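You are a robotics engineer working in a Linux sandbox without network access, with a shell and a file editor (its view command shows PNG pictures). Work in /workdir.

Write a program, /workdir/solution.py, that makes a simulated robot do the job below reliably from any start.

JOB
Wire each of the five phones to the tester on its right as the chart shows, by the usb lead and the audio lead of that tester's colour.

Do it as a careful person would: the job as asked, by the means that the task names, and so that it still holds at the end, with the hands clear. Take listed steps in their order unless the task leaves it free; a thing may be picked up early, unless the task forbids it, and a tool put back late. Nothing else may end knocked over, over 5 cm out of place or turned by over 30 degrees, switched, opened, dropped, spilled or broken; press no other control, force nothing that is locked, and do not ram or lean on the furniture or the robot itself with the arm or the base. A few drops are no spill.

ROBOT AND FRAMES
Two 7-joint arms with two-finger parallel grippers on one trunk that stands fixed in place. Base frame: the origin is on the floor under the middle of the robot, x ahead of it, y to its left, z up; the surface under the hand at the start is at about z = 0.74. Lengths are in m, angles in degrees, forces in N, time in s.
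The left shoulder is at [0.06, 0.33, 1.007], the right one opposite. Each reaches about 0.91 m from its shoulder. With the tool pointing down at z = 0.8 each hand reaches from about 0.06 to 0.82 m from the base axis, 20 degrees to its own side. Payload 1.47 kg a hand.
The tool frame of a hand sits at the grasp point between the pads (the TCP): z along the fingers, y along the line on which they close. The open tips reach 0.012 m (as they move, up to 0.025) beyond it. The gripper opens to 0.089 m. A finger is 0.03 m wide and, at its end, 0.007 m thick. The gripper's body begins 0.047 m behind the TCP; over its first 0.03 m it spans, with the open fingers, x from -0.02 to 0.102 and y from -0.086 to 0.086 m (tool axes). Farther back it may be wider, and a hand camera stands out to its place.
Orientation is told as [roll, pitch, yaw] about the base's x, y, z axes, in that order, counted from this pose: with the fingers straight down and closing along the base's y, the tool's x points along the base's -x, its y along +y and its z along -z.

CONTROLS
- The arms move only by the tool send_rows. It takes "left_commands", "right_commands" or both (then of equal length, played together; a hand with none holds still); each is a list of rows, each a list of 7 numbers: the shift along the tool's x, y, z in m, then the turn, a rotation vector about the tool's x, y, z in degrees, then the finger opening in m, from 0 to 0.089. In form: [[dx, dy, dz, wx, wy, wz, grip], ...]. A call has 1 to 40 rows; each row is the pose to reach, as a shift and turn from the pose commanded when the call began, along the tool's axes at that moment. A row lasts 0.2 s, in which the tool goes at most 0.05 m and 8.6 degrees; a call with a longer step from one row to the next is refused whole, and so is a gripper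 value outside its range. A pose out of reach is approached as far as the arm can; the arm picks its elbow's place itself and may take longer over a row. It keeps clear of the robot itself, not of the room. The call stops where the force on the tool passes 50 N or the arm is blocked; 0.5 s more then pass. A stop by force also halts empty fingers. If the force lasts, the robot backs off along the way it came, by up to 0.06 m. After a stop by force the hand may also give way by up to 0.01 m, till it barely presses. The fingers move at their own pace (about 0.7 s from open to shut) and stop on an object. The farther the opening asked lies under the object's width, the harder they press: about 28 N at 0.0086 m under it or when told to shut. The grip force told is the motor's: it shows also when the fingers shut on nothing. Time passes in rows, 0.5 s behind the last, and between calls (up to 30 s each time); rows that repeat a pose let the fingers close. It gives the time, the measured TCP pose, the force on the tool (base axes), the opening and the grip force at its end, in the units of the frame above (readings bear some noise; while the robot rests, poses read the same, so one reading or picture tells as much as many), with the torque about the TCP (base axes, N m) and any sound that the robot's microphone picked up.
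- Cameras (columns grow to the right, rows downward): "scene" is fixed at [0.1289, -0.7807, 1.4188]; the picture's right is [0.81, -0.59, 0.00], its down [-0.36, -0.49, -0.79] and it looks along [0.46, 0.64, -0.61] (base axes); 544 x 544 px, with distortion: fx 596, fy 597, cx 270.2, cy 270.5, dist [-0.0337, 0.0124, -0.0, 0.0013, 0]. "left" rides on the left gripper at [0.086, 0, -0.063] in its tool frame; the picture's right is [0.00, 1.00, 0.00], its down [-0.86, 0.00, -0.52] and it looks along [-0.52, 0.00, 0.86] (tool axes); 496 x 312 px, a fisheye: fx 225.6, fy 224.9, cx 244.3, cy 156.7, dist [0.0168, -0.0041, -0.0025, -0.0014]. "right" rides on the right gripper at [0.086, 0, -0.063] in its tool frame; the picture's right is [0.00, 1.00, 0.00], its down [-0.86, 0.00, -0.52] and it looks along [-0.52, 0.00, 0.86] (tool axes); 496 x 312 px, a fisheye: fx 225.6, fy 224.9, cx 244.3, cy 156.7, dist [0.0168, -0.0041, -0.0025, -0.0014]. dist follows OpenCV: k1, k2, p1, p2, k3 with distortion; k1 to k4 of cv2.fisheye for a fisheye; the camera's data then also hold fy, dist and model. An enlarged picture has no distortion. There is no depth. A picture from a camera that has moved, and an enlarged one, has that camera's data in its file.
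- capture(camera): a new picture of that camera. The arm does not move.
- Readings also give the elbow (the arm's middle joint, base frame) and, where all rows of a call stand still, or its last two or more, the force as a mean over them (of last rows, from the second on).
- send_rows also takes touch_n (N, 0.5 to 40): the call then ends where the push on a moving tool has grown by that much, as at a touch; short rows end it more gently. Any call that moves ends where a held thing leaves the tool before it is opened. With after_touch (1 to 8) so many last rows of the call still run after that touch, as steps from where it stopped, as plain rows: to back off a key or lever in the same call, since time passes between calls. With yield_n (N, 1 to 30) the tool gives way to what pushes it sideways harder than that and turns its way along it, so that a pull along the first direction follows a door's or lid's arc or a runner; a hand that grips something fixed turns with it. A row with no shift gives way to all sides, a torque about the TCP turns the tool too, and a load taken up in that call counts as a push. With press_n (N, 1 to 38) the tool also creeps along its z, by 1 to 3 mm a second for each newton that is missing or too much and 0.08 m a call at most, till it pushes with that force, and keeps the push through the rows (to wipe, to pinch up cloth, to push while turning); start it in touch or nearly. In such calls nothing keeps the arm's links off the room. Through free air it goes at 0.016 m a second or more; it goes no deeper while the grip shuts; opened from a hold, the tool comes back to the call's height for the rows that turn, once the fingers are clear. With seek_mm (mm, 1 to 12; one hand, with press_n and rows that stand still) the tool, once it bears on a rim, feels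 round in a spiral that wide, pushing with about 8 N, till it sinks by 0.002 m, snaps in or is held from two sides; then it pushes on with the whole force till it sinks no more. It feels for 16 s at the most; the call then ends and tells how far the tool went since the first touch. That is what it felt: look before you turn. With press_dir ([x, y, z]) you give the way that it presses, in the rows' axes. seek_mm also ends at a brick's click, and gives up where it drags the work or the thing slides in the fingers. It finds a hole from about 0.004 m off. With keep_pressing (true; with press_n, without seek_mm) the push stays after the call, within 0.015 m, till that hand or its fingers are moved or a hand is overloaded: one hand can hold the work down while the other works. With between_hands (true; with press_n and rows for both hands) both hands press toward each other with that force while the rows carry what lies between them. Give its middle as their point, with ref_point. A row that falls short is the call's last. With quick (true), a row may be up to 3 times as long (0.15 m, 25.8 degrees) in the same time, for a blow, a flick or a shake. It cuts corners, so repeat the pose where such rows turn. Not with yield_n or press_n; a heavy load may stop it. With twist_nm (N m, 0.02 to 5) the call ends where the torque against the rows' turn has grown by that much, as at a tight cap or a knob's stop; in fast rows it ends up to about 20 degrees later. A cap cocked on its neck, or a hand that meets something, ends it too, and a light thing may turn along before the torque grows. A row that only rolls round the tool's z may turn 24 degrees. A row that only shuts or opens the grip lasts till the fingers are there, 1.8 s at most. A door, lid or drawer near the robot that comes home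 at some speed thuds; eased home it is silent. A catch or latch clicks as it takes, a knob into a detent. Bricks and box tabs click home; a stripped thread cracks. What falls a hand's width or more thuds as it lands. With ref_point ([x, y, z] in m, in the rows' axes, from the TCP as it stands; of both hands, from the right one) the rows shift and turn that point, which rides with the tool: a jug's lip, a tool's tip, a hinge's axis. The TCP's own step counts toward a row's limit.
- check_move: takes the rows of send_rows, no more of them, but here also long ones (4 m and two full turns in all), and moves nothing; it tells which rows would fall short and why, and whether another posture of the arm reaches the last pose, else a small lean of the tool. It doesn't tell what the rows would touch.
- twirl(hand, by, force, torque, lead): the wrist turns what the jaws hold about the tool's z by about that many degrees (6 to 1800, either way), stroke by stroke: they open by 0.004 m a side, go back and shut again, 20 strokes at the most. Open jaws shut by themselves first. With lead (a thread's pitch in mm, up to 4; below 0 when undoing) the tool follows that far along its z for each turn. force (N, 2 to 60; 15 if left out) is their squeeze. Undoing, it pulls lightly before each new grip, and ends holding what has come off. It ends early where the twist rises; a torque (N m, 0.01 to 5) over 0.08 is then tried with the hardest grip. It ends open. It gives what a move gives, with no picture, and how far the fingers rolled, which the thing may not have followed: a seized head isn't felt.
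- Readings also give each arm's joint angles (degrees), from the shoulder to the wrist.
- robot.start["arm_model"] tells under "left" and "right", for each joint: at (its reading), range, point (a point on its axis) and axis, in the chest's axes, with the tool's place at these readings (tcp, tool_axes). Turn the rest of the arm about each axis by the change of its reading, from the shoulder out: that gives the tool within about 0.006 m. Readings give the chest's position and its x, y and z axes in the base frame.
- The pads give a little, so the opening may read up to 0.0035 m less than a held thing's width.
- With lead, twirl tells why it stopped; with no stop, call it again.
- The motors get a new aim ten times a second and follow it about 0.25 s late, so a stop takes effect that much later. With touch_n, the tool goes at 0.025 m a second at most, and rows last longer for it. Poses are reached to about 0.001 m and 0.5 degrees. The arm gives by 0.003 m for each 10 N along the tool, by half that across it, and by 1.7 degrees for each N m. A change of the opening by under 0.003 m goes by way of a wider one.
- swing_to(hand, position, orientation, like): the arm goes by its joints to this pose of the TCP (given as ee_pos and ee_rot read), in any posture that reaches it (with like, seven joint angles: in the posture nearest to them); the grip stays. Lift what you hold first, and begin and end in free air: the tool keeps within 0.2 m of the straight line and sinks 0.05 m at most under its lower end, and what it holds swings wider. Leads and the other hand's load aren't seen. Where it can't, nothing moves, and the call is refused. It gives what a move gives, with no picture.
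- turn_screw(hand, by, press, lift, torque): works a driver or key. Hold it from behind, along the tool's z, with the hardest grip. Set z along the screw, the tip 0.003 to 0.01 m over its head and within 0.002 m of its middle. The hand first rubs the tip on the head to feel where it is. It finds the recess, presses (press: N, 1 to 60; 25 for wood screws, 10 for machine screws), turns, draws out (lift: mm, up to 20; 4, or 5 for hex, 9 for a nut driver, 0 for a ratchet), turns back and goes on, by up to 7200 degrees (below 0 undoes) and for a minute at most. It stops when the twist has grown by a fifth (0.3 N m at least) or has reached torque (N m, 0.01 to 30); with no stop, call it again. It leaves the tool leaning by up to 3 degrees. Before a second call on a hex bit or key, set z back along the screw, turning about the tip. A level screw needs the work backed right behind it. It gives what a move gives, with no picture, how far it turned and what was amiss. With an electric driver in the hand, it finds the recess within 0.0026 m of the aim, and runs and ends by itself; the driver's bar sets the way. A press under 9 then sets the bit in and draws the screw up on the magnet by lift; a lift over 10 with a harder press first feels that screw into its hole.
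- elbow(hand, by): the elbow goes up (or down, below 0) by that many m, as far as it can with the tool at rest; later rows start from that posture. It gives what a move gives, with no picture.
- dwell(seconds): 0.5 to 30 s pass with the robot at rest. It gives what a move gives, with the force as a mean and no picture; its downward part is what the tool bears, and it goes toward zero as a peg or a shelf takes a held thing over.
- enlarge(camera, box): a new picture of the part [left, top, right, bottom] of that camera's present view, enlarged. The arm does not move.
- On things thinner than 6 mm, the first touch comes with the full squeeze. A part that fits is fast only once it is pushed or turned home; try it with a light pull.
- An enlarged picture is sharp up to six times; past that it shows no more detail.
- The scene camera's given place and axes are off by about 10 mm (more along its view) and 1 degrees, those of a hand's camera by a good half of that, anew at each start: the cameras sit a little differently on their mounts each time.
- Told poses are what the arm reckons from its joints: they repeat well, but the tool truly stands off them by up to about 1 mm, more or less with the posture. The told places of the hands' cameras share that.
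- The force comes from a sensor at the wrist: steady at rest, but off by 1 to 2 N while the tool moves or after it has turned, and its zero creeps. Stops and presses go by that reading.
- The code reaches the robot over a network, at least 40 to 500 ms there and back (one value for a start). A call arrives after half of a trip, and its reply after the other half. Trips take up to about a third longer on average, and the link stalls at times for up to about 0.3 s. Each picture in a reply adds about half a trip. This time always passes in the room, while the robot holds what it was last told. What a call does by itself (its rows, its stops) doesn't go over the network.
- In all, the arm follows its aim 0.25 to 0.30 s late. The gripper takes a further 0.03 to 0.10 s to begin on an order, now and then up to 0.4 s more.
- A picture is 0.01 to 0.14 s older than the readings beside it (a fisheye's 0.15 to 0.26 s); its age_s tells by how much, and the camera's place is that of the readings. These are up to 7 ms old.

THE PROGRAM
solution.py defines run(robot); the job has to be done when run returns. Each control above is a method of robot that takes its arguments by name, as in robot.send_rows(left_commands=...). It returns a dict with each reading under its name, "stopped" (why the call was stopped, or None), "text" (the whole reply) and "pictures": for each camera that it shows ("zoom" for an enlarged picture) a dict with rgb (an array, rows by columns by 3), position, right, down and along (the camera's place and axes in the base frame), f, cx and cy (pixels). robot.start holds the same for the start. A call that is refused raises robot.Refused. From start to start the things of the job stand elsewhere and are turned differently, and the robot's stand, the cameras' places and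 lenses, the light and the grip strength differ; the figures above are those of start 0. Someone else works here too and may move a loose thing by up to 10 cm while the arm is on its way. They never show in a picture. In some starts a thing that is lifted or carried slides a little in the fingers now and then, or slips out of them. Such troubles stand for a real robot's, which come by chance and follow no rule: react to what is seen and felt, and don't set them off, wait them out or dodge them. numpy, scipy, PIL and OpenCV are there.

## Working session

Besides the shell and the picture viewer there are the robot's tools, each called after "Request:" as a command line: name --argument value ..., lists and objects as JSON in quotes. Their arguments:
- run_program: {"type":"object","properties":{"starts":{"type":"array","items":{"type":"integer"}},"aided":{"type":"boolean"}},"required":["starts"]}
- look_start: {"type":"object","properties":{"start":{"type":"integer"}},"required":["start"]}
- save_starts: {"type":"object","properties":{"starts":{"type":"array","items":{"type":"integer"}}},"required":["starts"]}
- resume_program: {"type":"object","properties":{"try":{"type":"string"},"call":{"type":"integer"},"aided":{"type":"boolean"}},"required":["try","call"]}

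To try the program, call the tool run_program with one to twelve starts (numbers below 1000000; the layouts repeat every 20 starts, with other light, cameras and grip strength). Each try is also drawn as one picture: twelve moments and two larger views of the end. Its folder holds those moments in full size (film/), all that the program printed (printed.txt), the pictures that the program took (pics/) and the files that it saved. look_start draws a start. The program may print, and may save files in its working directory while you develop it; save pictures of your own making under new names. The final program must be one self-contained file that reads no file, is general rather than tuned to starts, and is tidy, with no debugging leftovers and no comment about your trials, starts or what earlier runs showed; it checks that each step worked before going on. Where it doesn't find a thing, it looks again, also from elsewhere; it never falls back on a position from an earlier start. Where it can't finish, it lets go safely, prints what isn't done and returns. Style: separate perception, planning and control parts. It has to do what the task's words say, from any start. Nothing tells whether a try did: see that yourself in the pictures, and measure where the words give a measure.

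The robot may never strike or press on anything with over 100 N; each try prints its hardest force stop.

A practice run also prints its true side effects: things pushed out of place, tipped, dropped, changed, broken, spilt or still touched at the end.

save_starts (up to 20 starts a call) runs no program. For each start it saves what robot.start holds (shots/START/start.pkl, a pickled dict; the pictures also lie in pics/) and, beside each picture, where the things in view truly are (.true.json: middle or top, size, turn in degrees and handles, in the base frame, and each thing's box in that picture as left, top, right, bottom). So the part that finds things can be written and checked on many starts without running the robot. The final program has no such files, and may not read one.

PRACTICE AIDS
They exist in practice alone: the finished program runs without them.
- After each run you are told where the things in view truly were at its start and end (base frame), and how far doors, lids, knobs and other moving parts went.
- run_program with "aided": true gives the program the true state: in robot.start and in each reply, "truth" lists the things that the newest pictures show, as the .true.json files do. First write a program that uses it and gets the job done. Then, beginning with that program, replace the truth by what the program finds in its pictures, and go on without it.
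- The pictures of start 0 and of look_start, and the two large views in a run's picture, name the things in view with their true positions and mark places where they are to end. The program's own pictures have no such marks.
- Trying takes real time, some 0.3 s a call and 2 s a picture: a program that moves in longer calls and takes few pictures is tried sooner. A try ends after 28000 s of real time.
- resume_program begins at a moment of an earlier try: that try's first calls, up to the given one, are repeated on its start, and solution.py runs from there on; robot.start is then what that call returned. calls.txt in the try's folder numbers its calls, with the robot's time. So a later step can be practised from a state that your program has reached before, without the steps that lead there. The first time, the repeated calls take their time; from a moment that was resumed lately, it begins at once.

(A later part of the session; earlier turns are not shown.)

View /workdir/tmp/b.png

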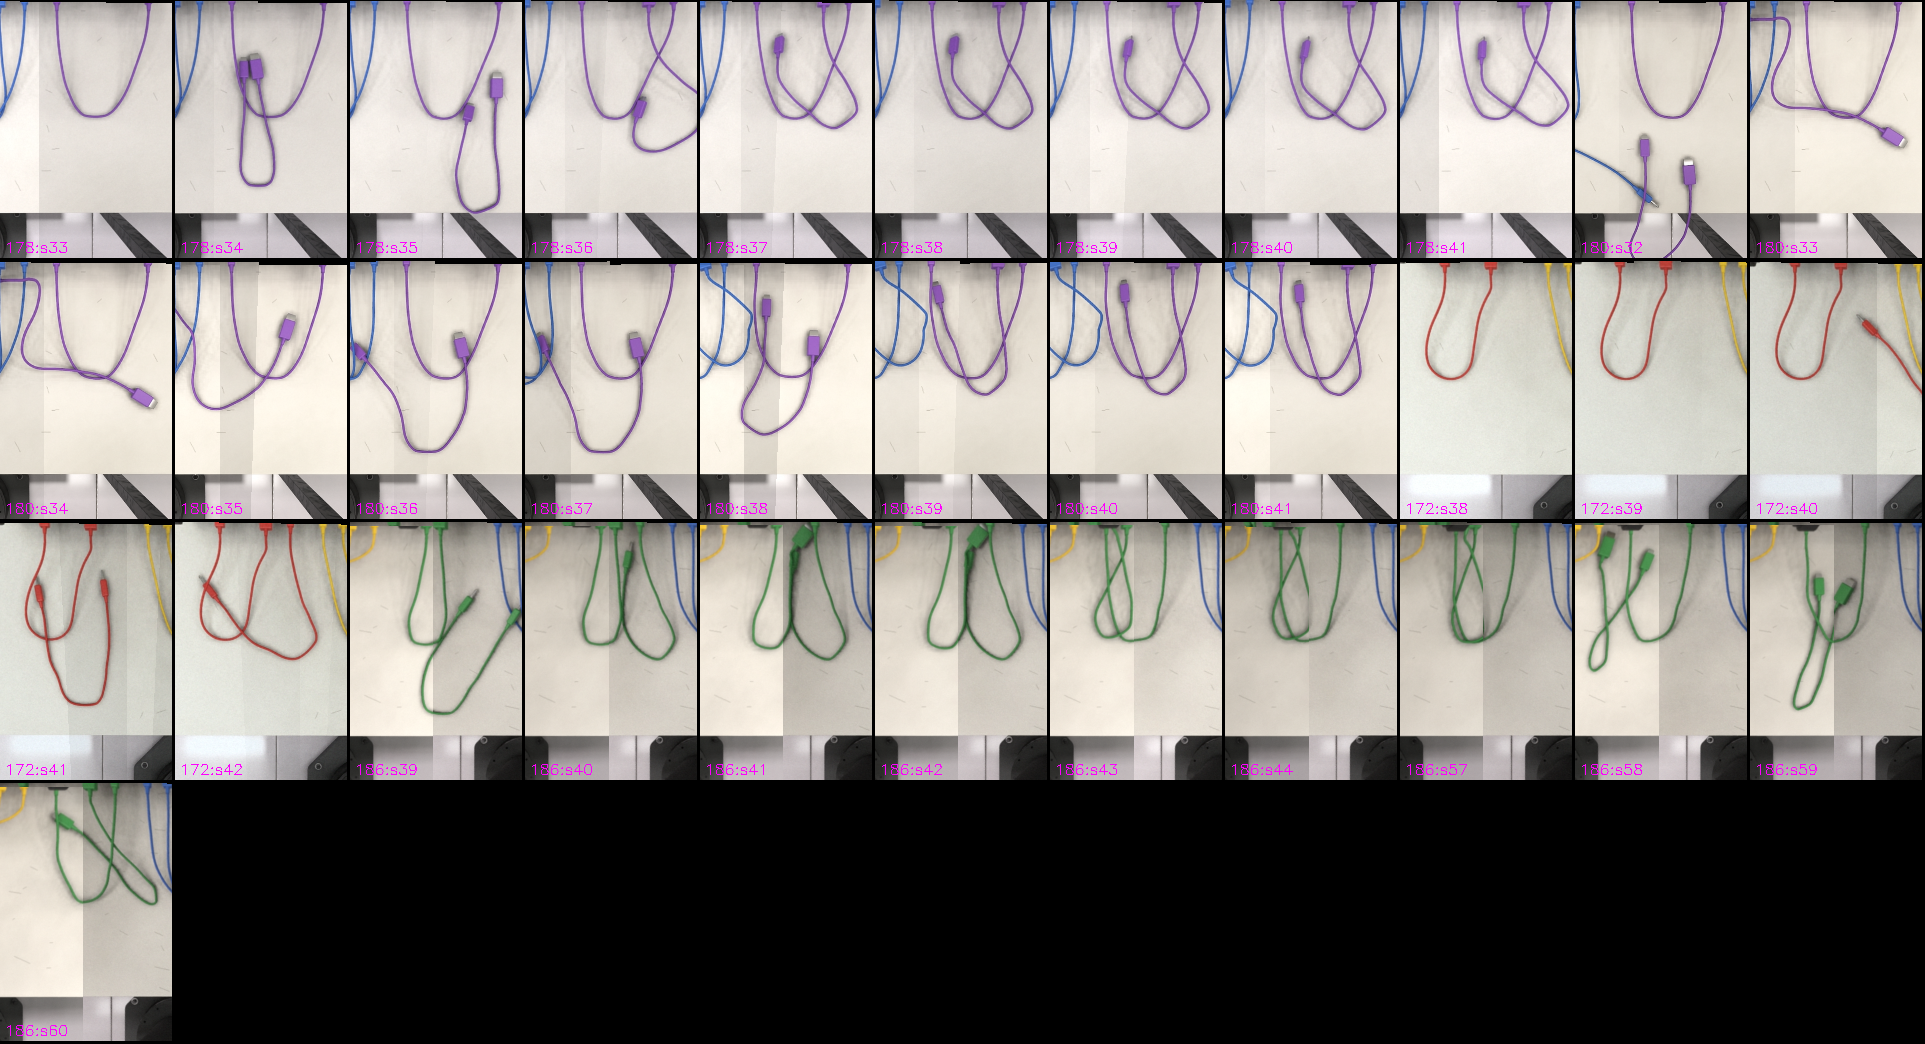

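View /workdir/tmp/c.png

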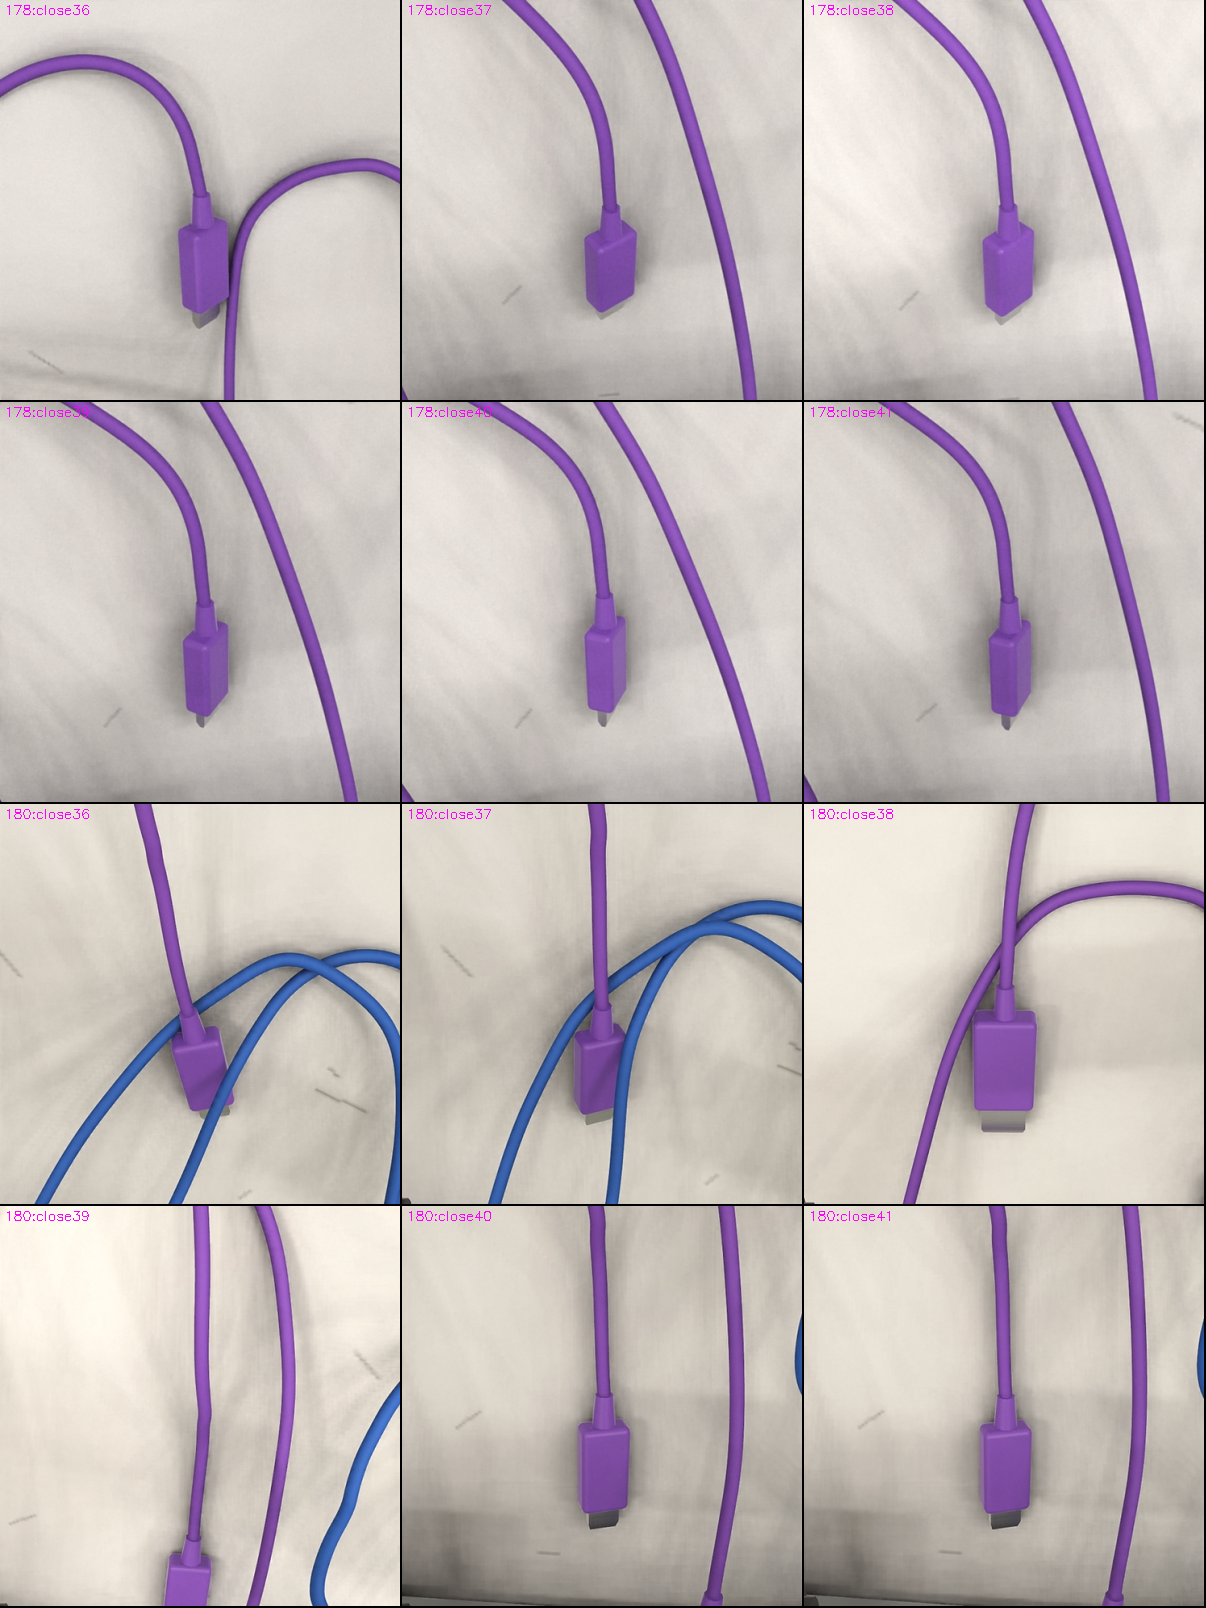

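```bash
cd /workdir; wc -l src/*.py; cat src/40_plan.py
```

```text
   152 src/00_head.py
   124 src/10_view.py
   126 src/20_rack.py
   385 src/30_leads.py
   613 src/40_plan.py
   182 src/50_control.py
   412 src/60_skills.py
  1994 total
# ======================================================================================
# Planning: reach
# ======================================================================================

SHOULDER = np.array([0.06, 0.33, 1.007])
WRIST_HEIGHT = 0.273        # above the finger tips
STEEPEST_LEAN = 15 * DEG    # of fingers that reach for a cable near the robot
WRIST_RANGE = (0.25, 0.694)     # of its distance from the shoulder


def pose_at(place, height, yaw=0.0, pitch=0.0, roll=0.0):
    return np.array([place.real, place.imag, height, roll, pitch, yaw], float)


def leaning(yaw, lean):
    """The pitch and the roll of a hand at that yaw whose fingers lean towards the robot."""
    return {"pitch": lean * np.cos(yaw), "roll": lean * np.sin(yaw)}


def raised(pose, height):
    return np.array([*pose[:2], height, *pose[3:]])


def advanced(pose, distance):
    return np.array([pose[0] + distance, *pose[1:]])


def own_yaw(side, yaw):
    """That yaw, counted within the range through which this hand's wrist can turn."""
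    middle = SIDES[side] * 115 * DEG
    return middle + wrap(yaw - middle)


@dataclass
class Arm:
    """What one arm can reach near the table."""
    side: str
    frame: Frame

    @property
    def sign(self):
        return SIDES[self.side]

    def outwards(self, place):
        """How far a place lies out to this arm's own side."""
        return self.sign * self.frame.to_base(above(place, 0))[..., 1]

    def reaches(self, places, yaw=0.0, pitch=0.0, height=0.0):
        shoulder = under(self.frame.from_base(SHOULDER * [1, self.sign, 1]))
        distances = np.hypot(np.abs(places + WRIST_HEIGHT * np.sin(pitch) * heading(yaw) - shoulder), height)
        return (WRIST_RANGE[0] < distances) & (distances < WRIST_RANGE[1])

    def flies_over(self, places):
        return self.reaches(places, height=FLIGHT_HEIGHT) & (self.outwards(places) > -FARTHEST_CROSSING)

    def least_turn(self, place):
        """The wrist turns far to its own side, but to the other only this far, and less the farther out it is."""
        return max(-50 + 92 * self.outwards(place), -45) * DEG

    def lean_at(self, place):
        """The least lean towards the robot at which the hand reaches a place near it, or None."""
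        return next((lean for lean in np.linspace(0, STEEPEST_LEAN, 16) if self.reaches(place, 0, lean)), None)

    def flip_for(self, place, yaw):
        """The turn, none or a half, that lets the hand lie along that yaw."""
        return 0.0 if self.sign * wrap(yaw) > self.least_turn(place) else self.sign * np.pi

    def way_to_hold(self, plug, socket):
        """The yaw and the pitch at which the hand can take a plug and bring it home, or None."""
        turned, least = self.sign * own_yaw(self.side, plug.yaw), self.least_turn(plug.middle)
        if not least - 15 * DEG < turned < 170 * DEG:
            return None
        yaw = self.sign * max(turned, least)
        return next(((yaw, pitch) for pitch in self.pitches_at(socket) if self.reaches(plug.middle, yaw, pitch)), None)

    def pitches_at(self, socket):
        """The pitches at which the hand reaches a socket, the most upright first."""
        return [pitch for pitch in np.arange(0, -13, -1) * DEG if self.reaches(1j * socket.left - GRASP_BACK, 0, pitch)]


# ======================================================================================
# Planning: grasps
# ======================================================================================

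GRASP_BACK = 0.018          # from a plug body's front to the middle of the fingers
RAISED_REACH = 0.135        # from the face, up to which a cable that is plugged in hangs higher than a loose plug lies
OVER_CABLES = 0.003         # a height at which the finger tips pass over cables and still get a plug


@dataclass
class Grasp:
    """Where and how far the finger tips go down, along which way the thing lies between them, and how open they are."""
    place: complex
    yaw: float
    opening: float
    height: float = None    # None: till they feel the table
    pitch: float = 0.0
    roll: float = 0.0
    entry: complex = None   # where the fingers come down shut, if they have to push raised cables aside

    def pose(self, height):
        """The pose in which the lowest corners of the finger tips are at that height."""
        corner = FINGER_HALF_WIDTH * np.sin(abs(self.pitch)) + (self.opening / 2 + FINGER_THICKNESS) * np.sin(abs(self.roll))
        return pose_at(self.place, height + corner, self.yaw, self.pitch, self.roll)

    @property
    def way_out(self):
        """The place to which a plug is drawn before it is raised, so that no raised cable is left over its pin."""
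        return self.entry - np.clip(self.entry.real + RAISED_REACH + 0.01, 0, 0.025) * heading(self.yaw)


class Room:
    """What is in the way on the table: cables, solid things such as plugs, and the tall ones at the rack."""

    def __init__(self, table, seated, leaving=None):
        """The lead that is leaving does not count."""
        grid = self.grid = table.grid
        self.seated = seated
        thin = (table.strengths > 0.4).astype(np.uint8)
        self.tall = (grid.places.real > PLATE_FRONT).astype(np.uint8)
        self.solids = np.zeros_like(self.tall)
        for socket in seated:
            shape = PLUGS[socket.kind]
            grid.paint(self.tall, 1j * socket.left + rectangle(-shape.length, 0, shape.width / 2))
            grid.paint(self.solids, lattice([0, -0.05], [socket.left]), 4 * MM)
        for plug in (plug for colour in COLOURS for plug in table.plugs(colour)):
            own = thin[COLOURS.index(plug.colour)]
            grid.paint(own, plug.outline(2.5 * MM), value=0)
            grid.paint(own, [plug.middle, plug.tail], 9 * MM, value=0)
            if not (leaving and plug in leaving.plugs):
                grid.paint(self.solids, plug.outline())
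                grid.paint(self.solids, plug.pin_outline())
                grid.paint(self.solids, [plug.middle, plug.tail], 4 * MM)
        for path in leaving.paths if leaving else []:
            grid.paint(thin[COLOURS.index(leaving.colour)], path, 8 * MM, value=0)
        self.cables = thin.max(axis=0)
        self.solids |= self.tall | cv2.morphologyEx(self.cables, cv2.MORPH_OPEN, disc(grid.cells(4 * MM)))

    @cached_property
    def distances(self):
        """From solid things and from cables, in cells."""
        return [cv2.convertScaleAbs(cv2.distanceTransform(1 - mask, cv2.DIST_L2, 3)) for mask in (self.solids, self.cables)]

    def crowding(self, places):
        """The cost of laying a plug on these places (last axis), for want of room round it."""
        from_solids, from_cables = (self.grid.read(cells, places).min(axis=-1) * self.grid.cell for cells in self.distances)
        from_edge = TABLE_HALF_WIDTH - np.abs(places.imag).max(axis=-1)
        return sum(cost * np.square(1 - np.minimum(distance / wanted, 1))
                   for cost, distance, wanted in [(20, from_solids, 0.028), (4, from_cables, 0.016), (20, from_edge, 0.035)])

    def grasp_round(self, outline, place, yaw, margins):
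        """A grasp that leaves margins to the right and left of an outline, and the shares of the
        fingers' way that solid things and cables take up."""
        def share(mask, lefts):
            aheads = np.linspace(-1, 1, 13) * (FINGER_HALF_WIDTH + MM)
            return self.grid.read(mask, place + lattice(aheads, lefts.ravel()) * heading(yaw)).mean()

        lefts = ((outline - place) / heading(yaw)).imag
        edges, sides = np.array([lefts.min(), lefts.max()]), np.array([-1, 1])
        opened = edges + sides * margins
        tips = np.linspace(edges + sides * 1.3 * MM, opened + sides * (FINGER_THICKNESS + MM), 7)
        knuckles = np.linspace(edges, opened + sides * KNUCKLE_THICKNESS, 9)
        return (Grasp(place + 1j * opened.mean() * heading(yaw), yaw, np.ptp(opened)),
                share(self.solids, tips) + share(self.tall, knuckles), share(self.cables, tips))

    def entry_for(self, grasp, socket):
        """The nearest place beside the raised cables that pass through the grasp of a plug for that socket,
        or None if there are none. From there they should not be pushed towards the socket."""
        def taken(left, half_width):
            band = lattice(np.arange(-0.013, 0.035, 0.002), left + np.arange(-half_width, half_width, 0.8 * MM))
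            band = grasp.place + band * heading(grasp.yaw)
            return np.mean(self.grid.read(self.cables, band) * (band.real > -RAISED_REACH))

        origin = min((other.left for other in self.seated), key=lambda left: abs(left - grasp.place.imag), default=np.inf)
        if abs(origin - grasp.place.imag) > 0.07 or not taken(0, grasp.opening / 2 + FINGER_THICKNESS + MM):
            return None
        towards = np.sign((socket.left - origin) * np.cos(grasp.yaw))
        left = min(np.arange(-22, 23) * MM, key=lambda left: (
            taken(left, FINGER_THICKNESS + 3 * MM) + abs(left) / 2 + 0.04 * (towards * left < -3 * MM)))
        return grasp.place + 1j * left * heading(grasp.yaw)


def plug_grasp(plug, yaw, room):
    """The cost and the best grasp of a plug's body at that yaw; the grasp is None if there is no room for any."""
    outline = replace(plug, width=max(plug.width, PLUGS[plug.kind].width)).outline()
    best = np.inf, None
    for back, *margins in product([0, 4 * MM], *[[4.5 * MM, 3 * MM, 1.5 * MM]] * 2):
        grasp, solids, cables = room.grasp_round(outline, plug.at(plug.length / 2 - GRASP_BACK - back), yaw, margins)
        cost = (back + 9 * MM - sum(margins)) / 0.012 + (cables > 0) + 8 * cables
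        if not solids and cost < best[0]:
            best = cost, replace(grasp, height=OVER_CABLES if cables else None)
    return best


def parting_grasp(plug, grasp, socket, room):
    """A plug's grasp, changed so that it first pushes raised cables aside if there are any.
    It is opened wider, as the plug gives way when its own cable is pushed."""
    entry = room.entry_for(grasp, socket)
    if entry is None:
        return grasp
    wider = plug_grasp(replace(plug, width=plug.width + 9 * MM), grasp.yaw, room)[1]
    return replace(wider or grasp, height=OVER_CABLES, entry=entry)


def cable_grasps(path, indices, room):
    """Yields (cost, index, grasp) for grasps at points of a cable's path; their yaws point to its start."""
    for index, skew in product(indices, np.array([0, -15, 15]) * DEG):
        held = path[max(index - 4, 0):index + 5]
        yaw = np.angle(held[0] - held[-1]) + skew
        outline = np.add.outer(held, 2.5j * MM * heading(yaw) * np.array([-1, 1]))
        grasp, solids, cables = room.grasp_round(outline, path[index], yaw, np.array([2.5 * MM] * 2))
        if not solids:
            yield 2 * abs(skew) + 6 * (cables > 0) + 40 * cables, index, grasp


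# ======================================================================================
# Planning: how leads get in each other's way
# ======================================================================================

LOOP_REACH = 0.18           # from the face, of a lead that is plugged in


def intrusion(places, back, front, half_width):
    """From 0 to 1, how far any of the places (last axis) reach into a strip along the first axis."""
    depths = np.minimum(half_width - np.abs(places.imag), np.minimum(places.real - back, front - places.real))
    return np.clip(depths.max(axis=-1) / 0.015, 0, 1)


def burden(lead, other):
    """The cost of moving a lead that touches the other one. If that lies on it, it is hoisted and thrown about."""
    def touches(places):
        return np.any(np.abs(places[:, None] - other.course) < 5 * MM)

    return 13 if touches(lead.covered) else 2 * touches(lead.course)


def sweeping(lead, mouths, other):
    """From 0 to 1, how far the other lead lies where a lead slides to when its plugs go to these mouths."""
    slid = lead.course[lead.course.real > lead.course.real.min() + 0.025]
    passed = np.concatenate([slid, mouths, [mouths.mean() - LOOP_REACH + 0.02]])
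    hull = cv2.convexHull(np.float32(above(passed, 0)[:, :2]))
    depth = max(cv2.pointPolygonTest(hull, (place.real, place.imag), True) for place in other.course[::5])
    return np.clip(depth / 0.02 + 0.4, 0, 1)


def covering(lead, mouths, other):
    """The cost of the other lead coming to lie under a lead's loop, once that hangs from these mouths."""
    def share(places):
        half_widths = np.interp(places.real, [-LOOP_REACH, 0], [0.06, np.ptp(mouths.imag) / 2 + 0.026])
        return intrusion(places - mouths.mean(), -LOOP_REACH, 0.05, half_widths)

    plugs = sum(share(np.array([plug.front, plug.tail])) for plug in other.plugs)
    return 2 * plugs if other.colour == lead.colour else 12 * plugs + 6 * share(other.course)


# ======================================================================================
# Planning: the next step
# ======================================================================================

CARRY_HEIGHT = 0.046        # of the finger tips that carry a plug
DRAG_HEIGHT = 0.012         # of the finger tips that drag a cable
HANG_LENGTH = 0.175         # of a lead that is held by its middle
FLIGHT_HEIGHT = 0.22        # of the finger tips that carry it so
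LANDING_LEFTS = (0.05, -0.032)  # of its plugs from its bend, once it is laid down again
LANDING_LENGTH = 0.153      # from the middles of these plugs to the bend
LANDING_PLACES = lattice(np.arange(-0.17, -0.054, 0.005), np.arange(-0.42, 0.421, 0.004))
PARKING_LINES = {-0.215: 0, -0.19: 2}   # for the fronts of plugs that wait behind the loops, with their costs
FARTHEST_CROSSING = 0.13    # of a raised hand to the other side, where the other hand waits
OVERHANG = 0.04             # beyond the table's edge, up to which a bend sags little enough to be taken
STEPS_PER_LEAD = 22
FAIR_RISK = 6
CLEARING_SHARE = 0.5        # of the risk in getting a lead out of the way; the rest comes anyway, when it is that lead's turn
URGENCY = 20                # of a lead that is plugged in at one end only
NO_OFFER = np.inf, None


@dataclass
class PlugIn:
    """Take a loose plug to its socket."""
    arm: Arm
    end: End
    refuge: complex = None  # a free place for it, should it not go in


@dataclass
class Move:
    """Take a lead by its cable or a plug, and lay it down elsewhere."""
    arm: Arm
    end: End
    grasp: Grasp
    width: float            # of what is taken
    piece: np.ndarray       # of the lead round the grasp, by which it is found again
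    landing: complex
    way: list               # of the finger tips, as long as the lead may catch on others
    flight: list = ()       # their further way, with the lead hanging free


@dataclass
class Record:
< truncated lines 309-401 >
... it to its
        station first, or to lay one of its plugs where it is easier to take."""
        mouths, is_loose = self.mouths_of(lead), not lead.half_wired

        def harms(swept):
            return {other: burden(lead, other)
                    + max(swept * sweeping(lead, mouths, other), is_loose * covering(lead, mouths, other))
                    for other in self.others(lead)}

        direct = cheapest(self.plug_ins(lead))
        yield self.with_way_cleared(direct, harms(6 * is_loose), lead)
        if is_loose:
            yield self.with_way_cleared(cheapest(self.relays(lead, self.landings_at_station(lead))), harms(0), lead)
        if direct[0] > FAIR_RISK:
            yield self.with_way_cleared(cheapest(self.shifts(lead)), harms(6), lead)

    def with_way_cleared(self, offer, harms, *served):
        """Adds to an offer the harm that each other lead does to it, or, if it is less, the cost of
        getting that lead out of the way of those served; that step then comes first."""
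        cost, step = offer
        clearings = []
        for other, harm in harms.items():
            risk, clearing = self.clearing(other, *served) if step and harm > 3 and len(served) < 3 else NO_OFFER
            risk = min(risk, 4 + CLEARING_SHARE * risk)
            if risk < harm:
                clearings.append((risk, clearing))
            cost += min(harm, risk)
        if clearings and len(served) == 1:  #DBG
            first = replace(cheapest(clearings)[1]); first.why = '%s(%.0f)<' % (short(step), offer[0]); return cost, first  #DBG
        return cost, cheapest(clearings)[1] or step

    @remembered
    def clearing(self, lead, *served):
        """The offer to get a lead out of the way of the leads served."""
        if lead.half_wired or not self.may_try(lead):
            return NO_OFFER
        offer = cheapest([*self.relays(lead, self.landings_aside(lead, served)), self.parking(lead)])
        return self.with_way_cleared(offer, {other: burden(lead, other) for other in self.others(lead)}, *served, lead)

    # ---- Plugging in

    def plug_ins(self, lead):
        """Yields the offers to plug in an end of a lead from where it lies."""
        for end, arm in product(lead.ends, self.arms):
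            hold = end.plug and arm.way_to_hold(end.plug, end.socket)
            cost, grasp = plug_grasp(end.plug, hold[0], self.room) if hold else NO_OFFER
            if grasp is None:
                continue
            step = PlugIn(arm, end)
            cost += (8 * lead.is_covered_at(end.plug) + self.records[lead.key].doubt(step) - 6 * hold[1]
                     + 4 * abs(wrap(hold[0] - end.plug.yaw)) + 5 * max(-arm.outwards(1j * end.socket.left), 0))
            yield cost + sum(self.risk_to_other_end(lead, end, other) for other in lead.ends if other is not end), step

    def risk_to_other_end(self, lead, end, other):
        """The other plug stays where it is and turns away, the more the farther the lead has to go."""
        if other.plug is None:
            return 10
        start, rest = end.plug.middle, other.plug.middle
        way = 1j * end.socket.left - 0.06 - start
        passes_it = ((rest - start) / way).real > 0 and (way.imag > 0) == (rest.imag > start.imag) and abs(way.imag) > 0.02
        travel = (end.socket.left + other.socket.left - start.imag - rest.imag) / 2
        plugs = [plug.middle for colour in COLOURS for plug in self.table.plugs(colour) if plug not in (end.plug, other.plug)]
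        return (min(plug_grasp(other.plug, other.plug.yaw, self.room)[0], 9) / 1.5 + 7 * lead.is_covered_at(other.plug)
                + 4 * nearness(rest, plugs, 0.03) + 3 * passes_it + min(np.square(travel / 0.045), 7)
                + 10 * self.on_other_loops(lead, np.array([rest])))

    def on_other_loops(self, lead, places):
        """From 0 to 1, how far any of the places (last axis) lie among the cables that hang from other stations."""
        return reduce(np.maximum, (intrusion(places - 1j * socket.left, -LOOP_REACH - 0.01, 0.05, 0.03)
                                   for socket in self.progress.seated if socket.colour != lead.colour), 0)

    # ---- The costs of laying things down on each of the LANDING_PLACES

    def landings(self, lead, plug_lefts):
        """For plugs at these offsets from each place."""
        bodies = [LANDING_PLACES[:, None] + lattice(np.arange(-0.024, 0.021, 0.004), [left]) for left in plug_lefts]
        return sum(map(self.room_without(lead).crowding, bodies)) + 3 * nearness(LANDING_PLACES, self.records[lead.key].landings)

    def plug_landings(self, lead, end):
        """For one plug, which should lie before its socket and away from its lead's other plug."""
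        others = [plug.middle for plug in lead.plugs if plug is not end.plug]
        return (self.landings(lead, [0]) + np.abs((LANDING_PLACES + 0.08 - 1j * end.socket.left) / 0.09) ** 2
                + 20 * nearness(LANDING_PLACES, others, 0.03) + 30 * self.on_other_loops(lead, LANDING_PLACES[:, None]))

    def lead_landings(self, lead, cost_on):
        """For a whole lead; cost_on tells the cost of lying on another loose one."""
        return self.landings(lead, LANDING_LEFTS) + sum(
            cost_on(other) * intrusion(other.course[::6] - LANDING_PLACES[:, None], -0.175, 0.035, 0.06)
            for other in self.others(lead))

    def landings_at_station(self, lead):
        """For a lead that is to be plugged in next. Little is gained if it was laid down there before."""
        best = self.mouths_of(lead).mean() - 0.08
        return (self.lead_landings(lead, lambda other: 8) + np.abs((LANDING_PLACES - best) / 0.05) ** 2
                + 10 * nearness(best, self.records[lead.key].landings, 0.12)
                + 30 * self.on_other_loops(lead, LANDING_PLACES[:, None] + lattice([0], LANDING_LEFTS)))

    def landings_aside(self, lead, served):
        """For a lead that has to wait: its bend should be free to take, and no work be left at the stations there."""
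        bends = LANDING_PLACES[:, None] - LANDING_LENGTH + lattice([-0.004, 0.004], np.arange(-0.015, 0.016, 0.005))
        home = self.mouths_of(lead).mean()
        costs = (self.lead_landings(lead, lambda other: 20 if other in served else 4) + 5 * self.room_without(lead).crowding(bends)
                 + np.abs(LANDING_PLACES.imag - home.imag) / 0.15)
        costs += 6 * ~np.any([arm.reaches(bends[:, 0]) & arm.flies_over(home - 0.1) for arm in self.arms], axis=0)
        for colour, middle in {other.colour: self.mouths_of(other).mean() for other in self.leads}.items():
            cost = 60 if colour == served[0].colour else 3 * (colour != lead.colour)
            costs += cost * intrusion(LANDING_PLACES[:, None] - middle, -1, 1, 0.14)
        return costs

    # ---- Moving a lead

    def relays(self, lead, landings):
        """Yields the offers to lift a lead by its very middle, which frees it from the others, and to lay
        it down on top of them. Lifted elsewhere, it would kink."""
        end = next(end for end in lead.ends if end.path is not None)
        middle = (len(end.path) - 1) / 2 if lead.whole else CABLE_LENGTH / 2 / TRACE_STEP
        lift_off = self.lift_off(lead)
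        touch_downs, bends = LANDING_PLACES + HANG_LENGTH - LANDING_LENGTH, LANDING_PLACES - LANDING_LENGTH
        indices = [index for index in range(int(middle) - 1, int(middle) + 3) if end.path[index].real > TABLE_FRONT - OVERHANG]
        grasps = list(cable_grasps(end.path, indices, self.room_without(lead)))
        for arm in (arm for arm in self.arms if arm.flies_over(lift_off)):
            in_reach = arm.flies_over(touch_downs) & arm.reaches(bends - 0.005) & (bends.real > TABLE_FRONT + 0.01)
            costs = np.where(in_reach, landings / 2 + 10 * np.maximum(-arm.outwards(bends), 0), np.inf)
            best = costs.argmin()
            for cost, index, grasp in grasps:
                piece = end.path[index - 8:index + 9]
                lean = arm.lean_at(grasp.place)
                yaw = arm.sign * (15 * DEG + (arm.sign * grasp.yaw - 15 * DEG) % np.pi)
                opens_ahead = arm.sign * ((piece.mean() - grasp.place) / heading(yaw)).imag < 0
                if lean is None or (lean > 7 * DEG and grasp.place.real > TABLE_FRONT) or not opens_ahead:
                    continue
                grasp = replace(grasp, yaw=yaw, **leaning(yaw, lean))
                yield (2 + cost + abs(index - middle) + 3 * (not lead.whole) + 12 * lean + costs[best]
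                       + 10 * max(-arm.outwards(grasp.place), 0) + self.records[lead.key].weariness(grasp),
                       Move(arm, end, grasp, 2 * CABLE_RADIUS, piece, LANDING_PLACES[best],
                            *self.relay_way(grasp, lift_off, touch_downs[best], arm.sign * np.pi / 2)))

    def lift_off(self, lead):
        """The place over which a lead is raised: that of its plugs, or else well behind the cables that may lie
        on it, so that it slips out from under them. Pulled up round one, it would kink."""
        plugs = np.mean([plug.middle for plug in lead.plugs])
        covered = lead.covered.size or any(
            socket.colour == lead.colour and intrusion(lead.course - 1j * socket.left, -LOOP_REACH, 0.05, 0.06)
            for socket in self.progress.seated)
        return complex(min(plugs.real, -0.25 if covered else -0.08), plugs.imag)

    @staticmethod
    def relay_way(grasp, lift_off, touch_down, last_yaw):
        """The way up and the flight of a lead held by its middle: it rises and sinks in arcs round its plugs."""
        angles = np.linspace(0, np.pi / 2, 7)
        arc = list(zip(np.cos(angles), np.sin(angles)))
        rise = [pose_at(lift_off + (grasp.place - lift_off) * cos, HANG_LENGTH * sin, grasp.yaw, roll=grasp.roll * cos)
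                for cos, sin in arc[1:]]
        descent = [pose_at(touch_down - HANG_LENGTH * sin, max(HANG_LENGTH * cos, DRAG_HEIGHT), last_yaw) for cos, sin in arc]
        return [*rise, raised(rise[-1], FLIGHT_HEIGHT)], [raised(descent[0], FLIGHT_HEIGHT), *descent]

    @remembered
    def parking(self, lead):
        """The offer to drag a lead backwards by one leg, till its plugs lie beyond the reach of the loops."""
        return cheapest(offer for end in lead.ends for offer in self.drags(lead, end)) if len(lead.plugs) == 2 else NO_OFFER

    def drags(self, lead, end):
        """A lead that is dragged keeps its shape, and swings round behind the fingers as a trailer does."""
        room, pivot = self.room_without(lead), end.path[24]
        bodies = np.array([plug.at(lattice(np.arange(-0.04, 0.021, 0.005), [-0.005, 0.005])) for plug in lead.plugs])
        fronts = np.array([plug.front for plug in lead.plugs])
        goals = lattice(list(PARKING_LINES), np.arange(-0.1, 0.101, 0.01))
        shifts = np.minimum(goals.real - fronts.real.max(), -0.01) + 1j * goals.imag
        swings = wrap(np.angle(-shifts) - np.angle(end.plug.middle - pivot)) * (1 - np.exp(-np.abs(shifts) / 0.11))
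        shifts += goals.real - (pivot + shifts[:, None] + np.outer(heading(swings), fronts - pivot)).real.max(axis=1)
        costs = np.square(shifts.imag / 0.06) + 2 * np.abs(swings) + [PARKING_LINES[line] for line in goals.real]
        for share, weight in [(0.5, 0.2), (0.75, 0.3), (1, 0.6)]:
            moved = pivot + share * shifts[:, None, None] + heading(share * swings)[:, None, None] * (bodies - pivot)
            costs += weight * room.crowding(moved).sum(axis=1)
        costs += room.crowding(moved.mean(axis=1) - 0.08 * heading(end.plug.yaw + swings)[:, None]) / 3
        costs += 100 * (shifts.real > -0.01)
        for (cost, index, grasp), arm in product(cable_grasps(end.path, range(14, 33), self.room), self.arms):
            targets = pivot + shifts + heading(swings) * (grasp.place - pivot)
            too_far = (arm.outwards(targets) < -0.08) | ~arm.reaches(targets, 0, STEEPEST_LEAN)
            fair = costs + 8 * (arm.outwards(targets) < 0) + 100 * too_far
            best, yaw = fair.argmin(), wrap(grasp.yaw)
            flip = max((arm.flip_for(grasp.place, yaw + swing) for swing in (0, swings[best])), key=abs)
            leans = arm.lean_at(grasp.place), arm.lean_at(targets[best])
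            if None in leans or (flip and max(leans) > 8 * DEG):
                continue
            first, last = np.cos(flip) * np.array(leans)
            way = [pose_at(grasp.place, DRAG_HEIGHT, yaw + flip, first),
                   pose_at(targets[best], DRAG_HEIGHT, yaw + flip + swings[best], last)]
            yield (7 + cost + np.square((index - 26) / 8) + 8 * sum(leans) + abs(flip) / 3 + fair[best]
                   + self.records[lead.key].weariness(grasp),
                   Move(arm, end, replace(grasp, yaw=yaw + flip, pitch=first), 2 * CABLE_RADIUS,
                        end.path[index - 8:index + 9], fronts.mean() + shifts[best], way))

    def shifts(self, lead):
        """Yields the offers to lay one end down so that it points at the rack. It is held by the plug, or
        else by the cable behind it, and then first drawn out backwards."""
        for end in (end for end in lead.ends if end.path is not None):
            landings = self.plug_landings(lead, end) + 4 * (not lead.half_wired)
            for (cost, grasp, width, to_plug, piece), arm in product(self.grasps_near_plug(lead, end), self.arms):
                targets = LANDING_PLACES - to_plug
                costs = landings + np.where(arm.reaches(targets), np.abs(targets - grasp.place) / 0.1, np.inf)
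                if not arm.reaches(grasp.place):
                    continue
                best, yaw, flip = costs.argmin(), wrap(grasp.yaw), arm.flip_for(grasp.place, grasp.yaw)
                height, drawn = (CARRY_HEIGHT, 0) if width > 2 * CABLE_RADIUS else (DRAG_HEIGHT, 0.03)
                overturn = arm.sign * 20 * DEG * bool(flip)
                way = [pose_at(grasp.place - drawn * heading(yaw), height, yaw + flip),
                       pose_at(targets[best], height, flip + overturn)]
                yield (cost + costs[best] / 2 + 2 * self.records[lead.key].weariness(grasp),
                       Move(arm, end, replace(grasp, yaw=yaw + flip), width, piece, LANDING_PLACES[best], way))

    def grasps_near_plug(self, lead, end):
        """Yields the cost, the grasp, the width of what it takes, its distance from the plug and the piece of lead round it."""
        plug, path = end.plug, end.path
        for cost, index, grasp in cable_grasps(path, range(5, 24), self.room):
            yield 6.5 + cost + 0.25 * index, grasp, 2 * CABLE_RADIUS, 0.02 + index * TRACE_STEP, path[max(index - 8, 0):index + 9]
        cost, grasp = plug_grasp(plug, plug.yaw, self.room) if plug and not lead.is_covered_at(plug) else NO_OFFER
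        if grasp:
            piece = np.append(np.linspace(plug.middle, plug.tail, 5), path[1:6])
            yield 4 + cost, grasp, PLUGS[plug.kind].width, abs(plug.middle - grasp.place), piece
```

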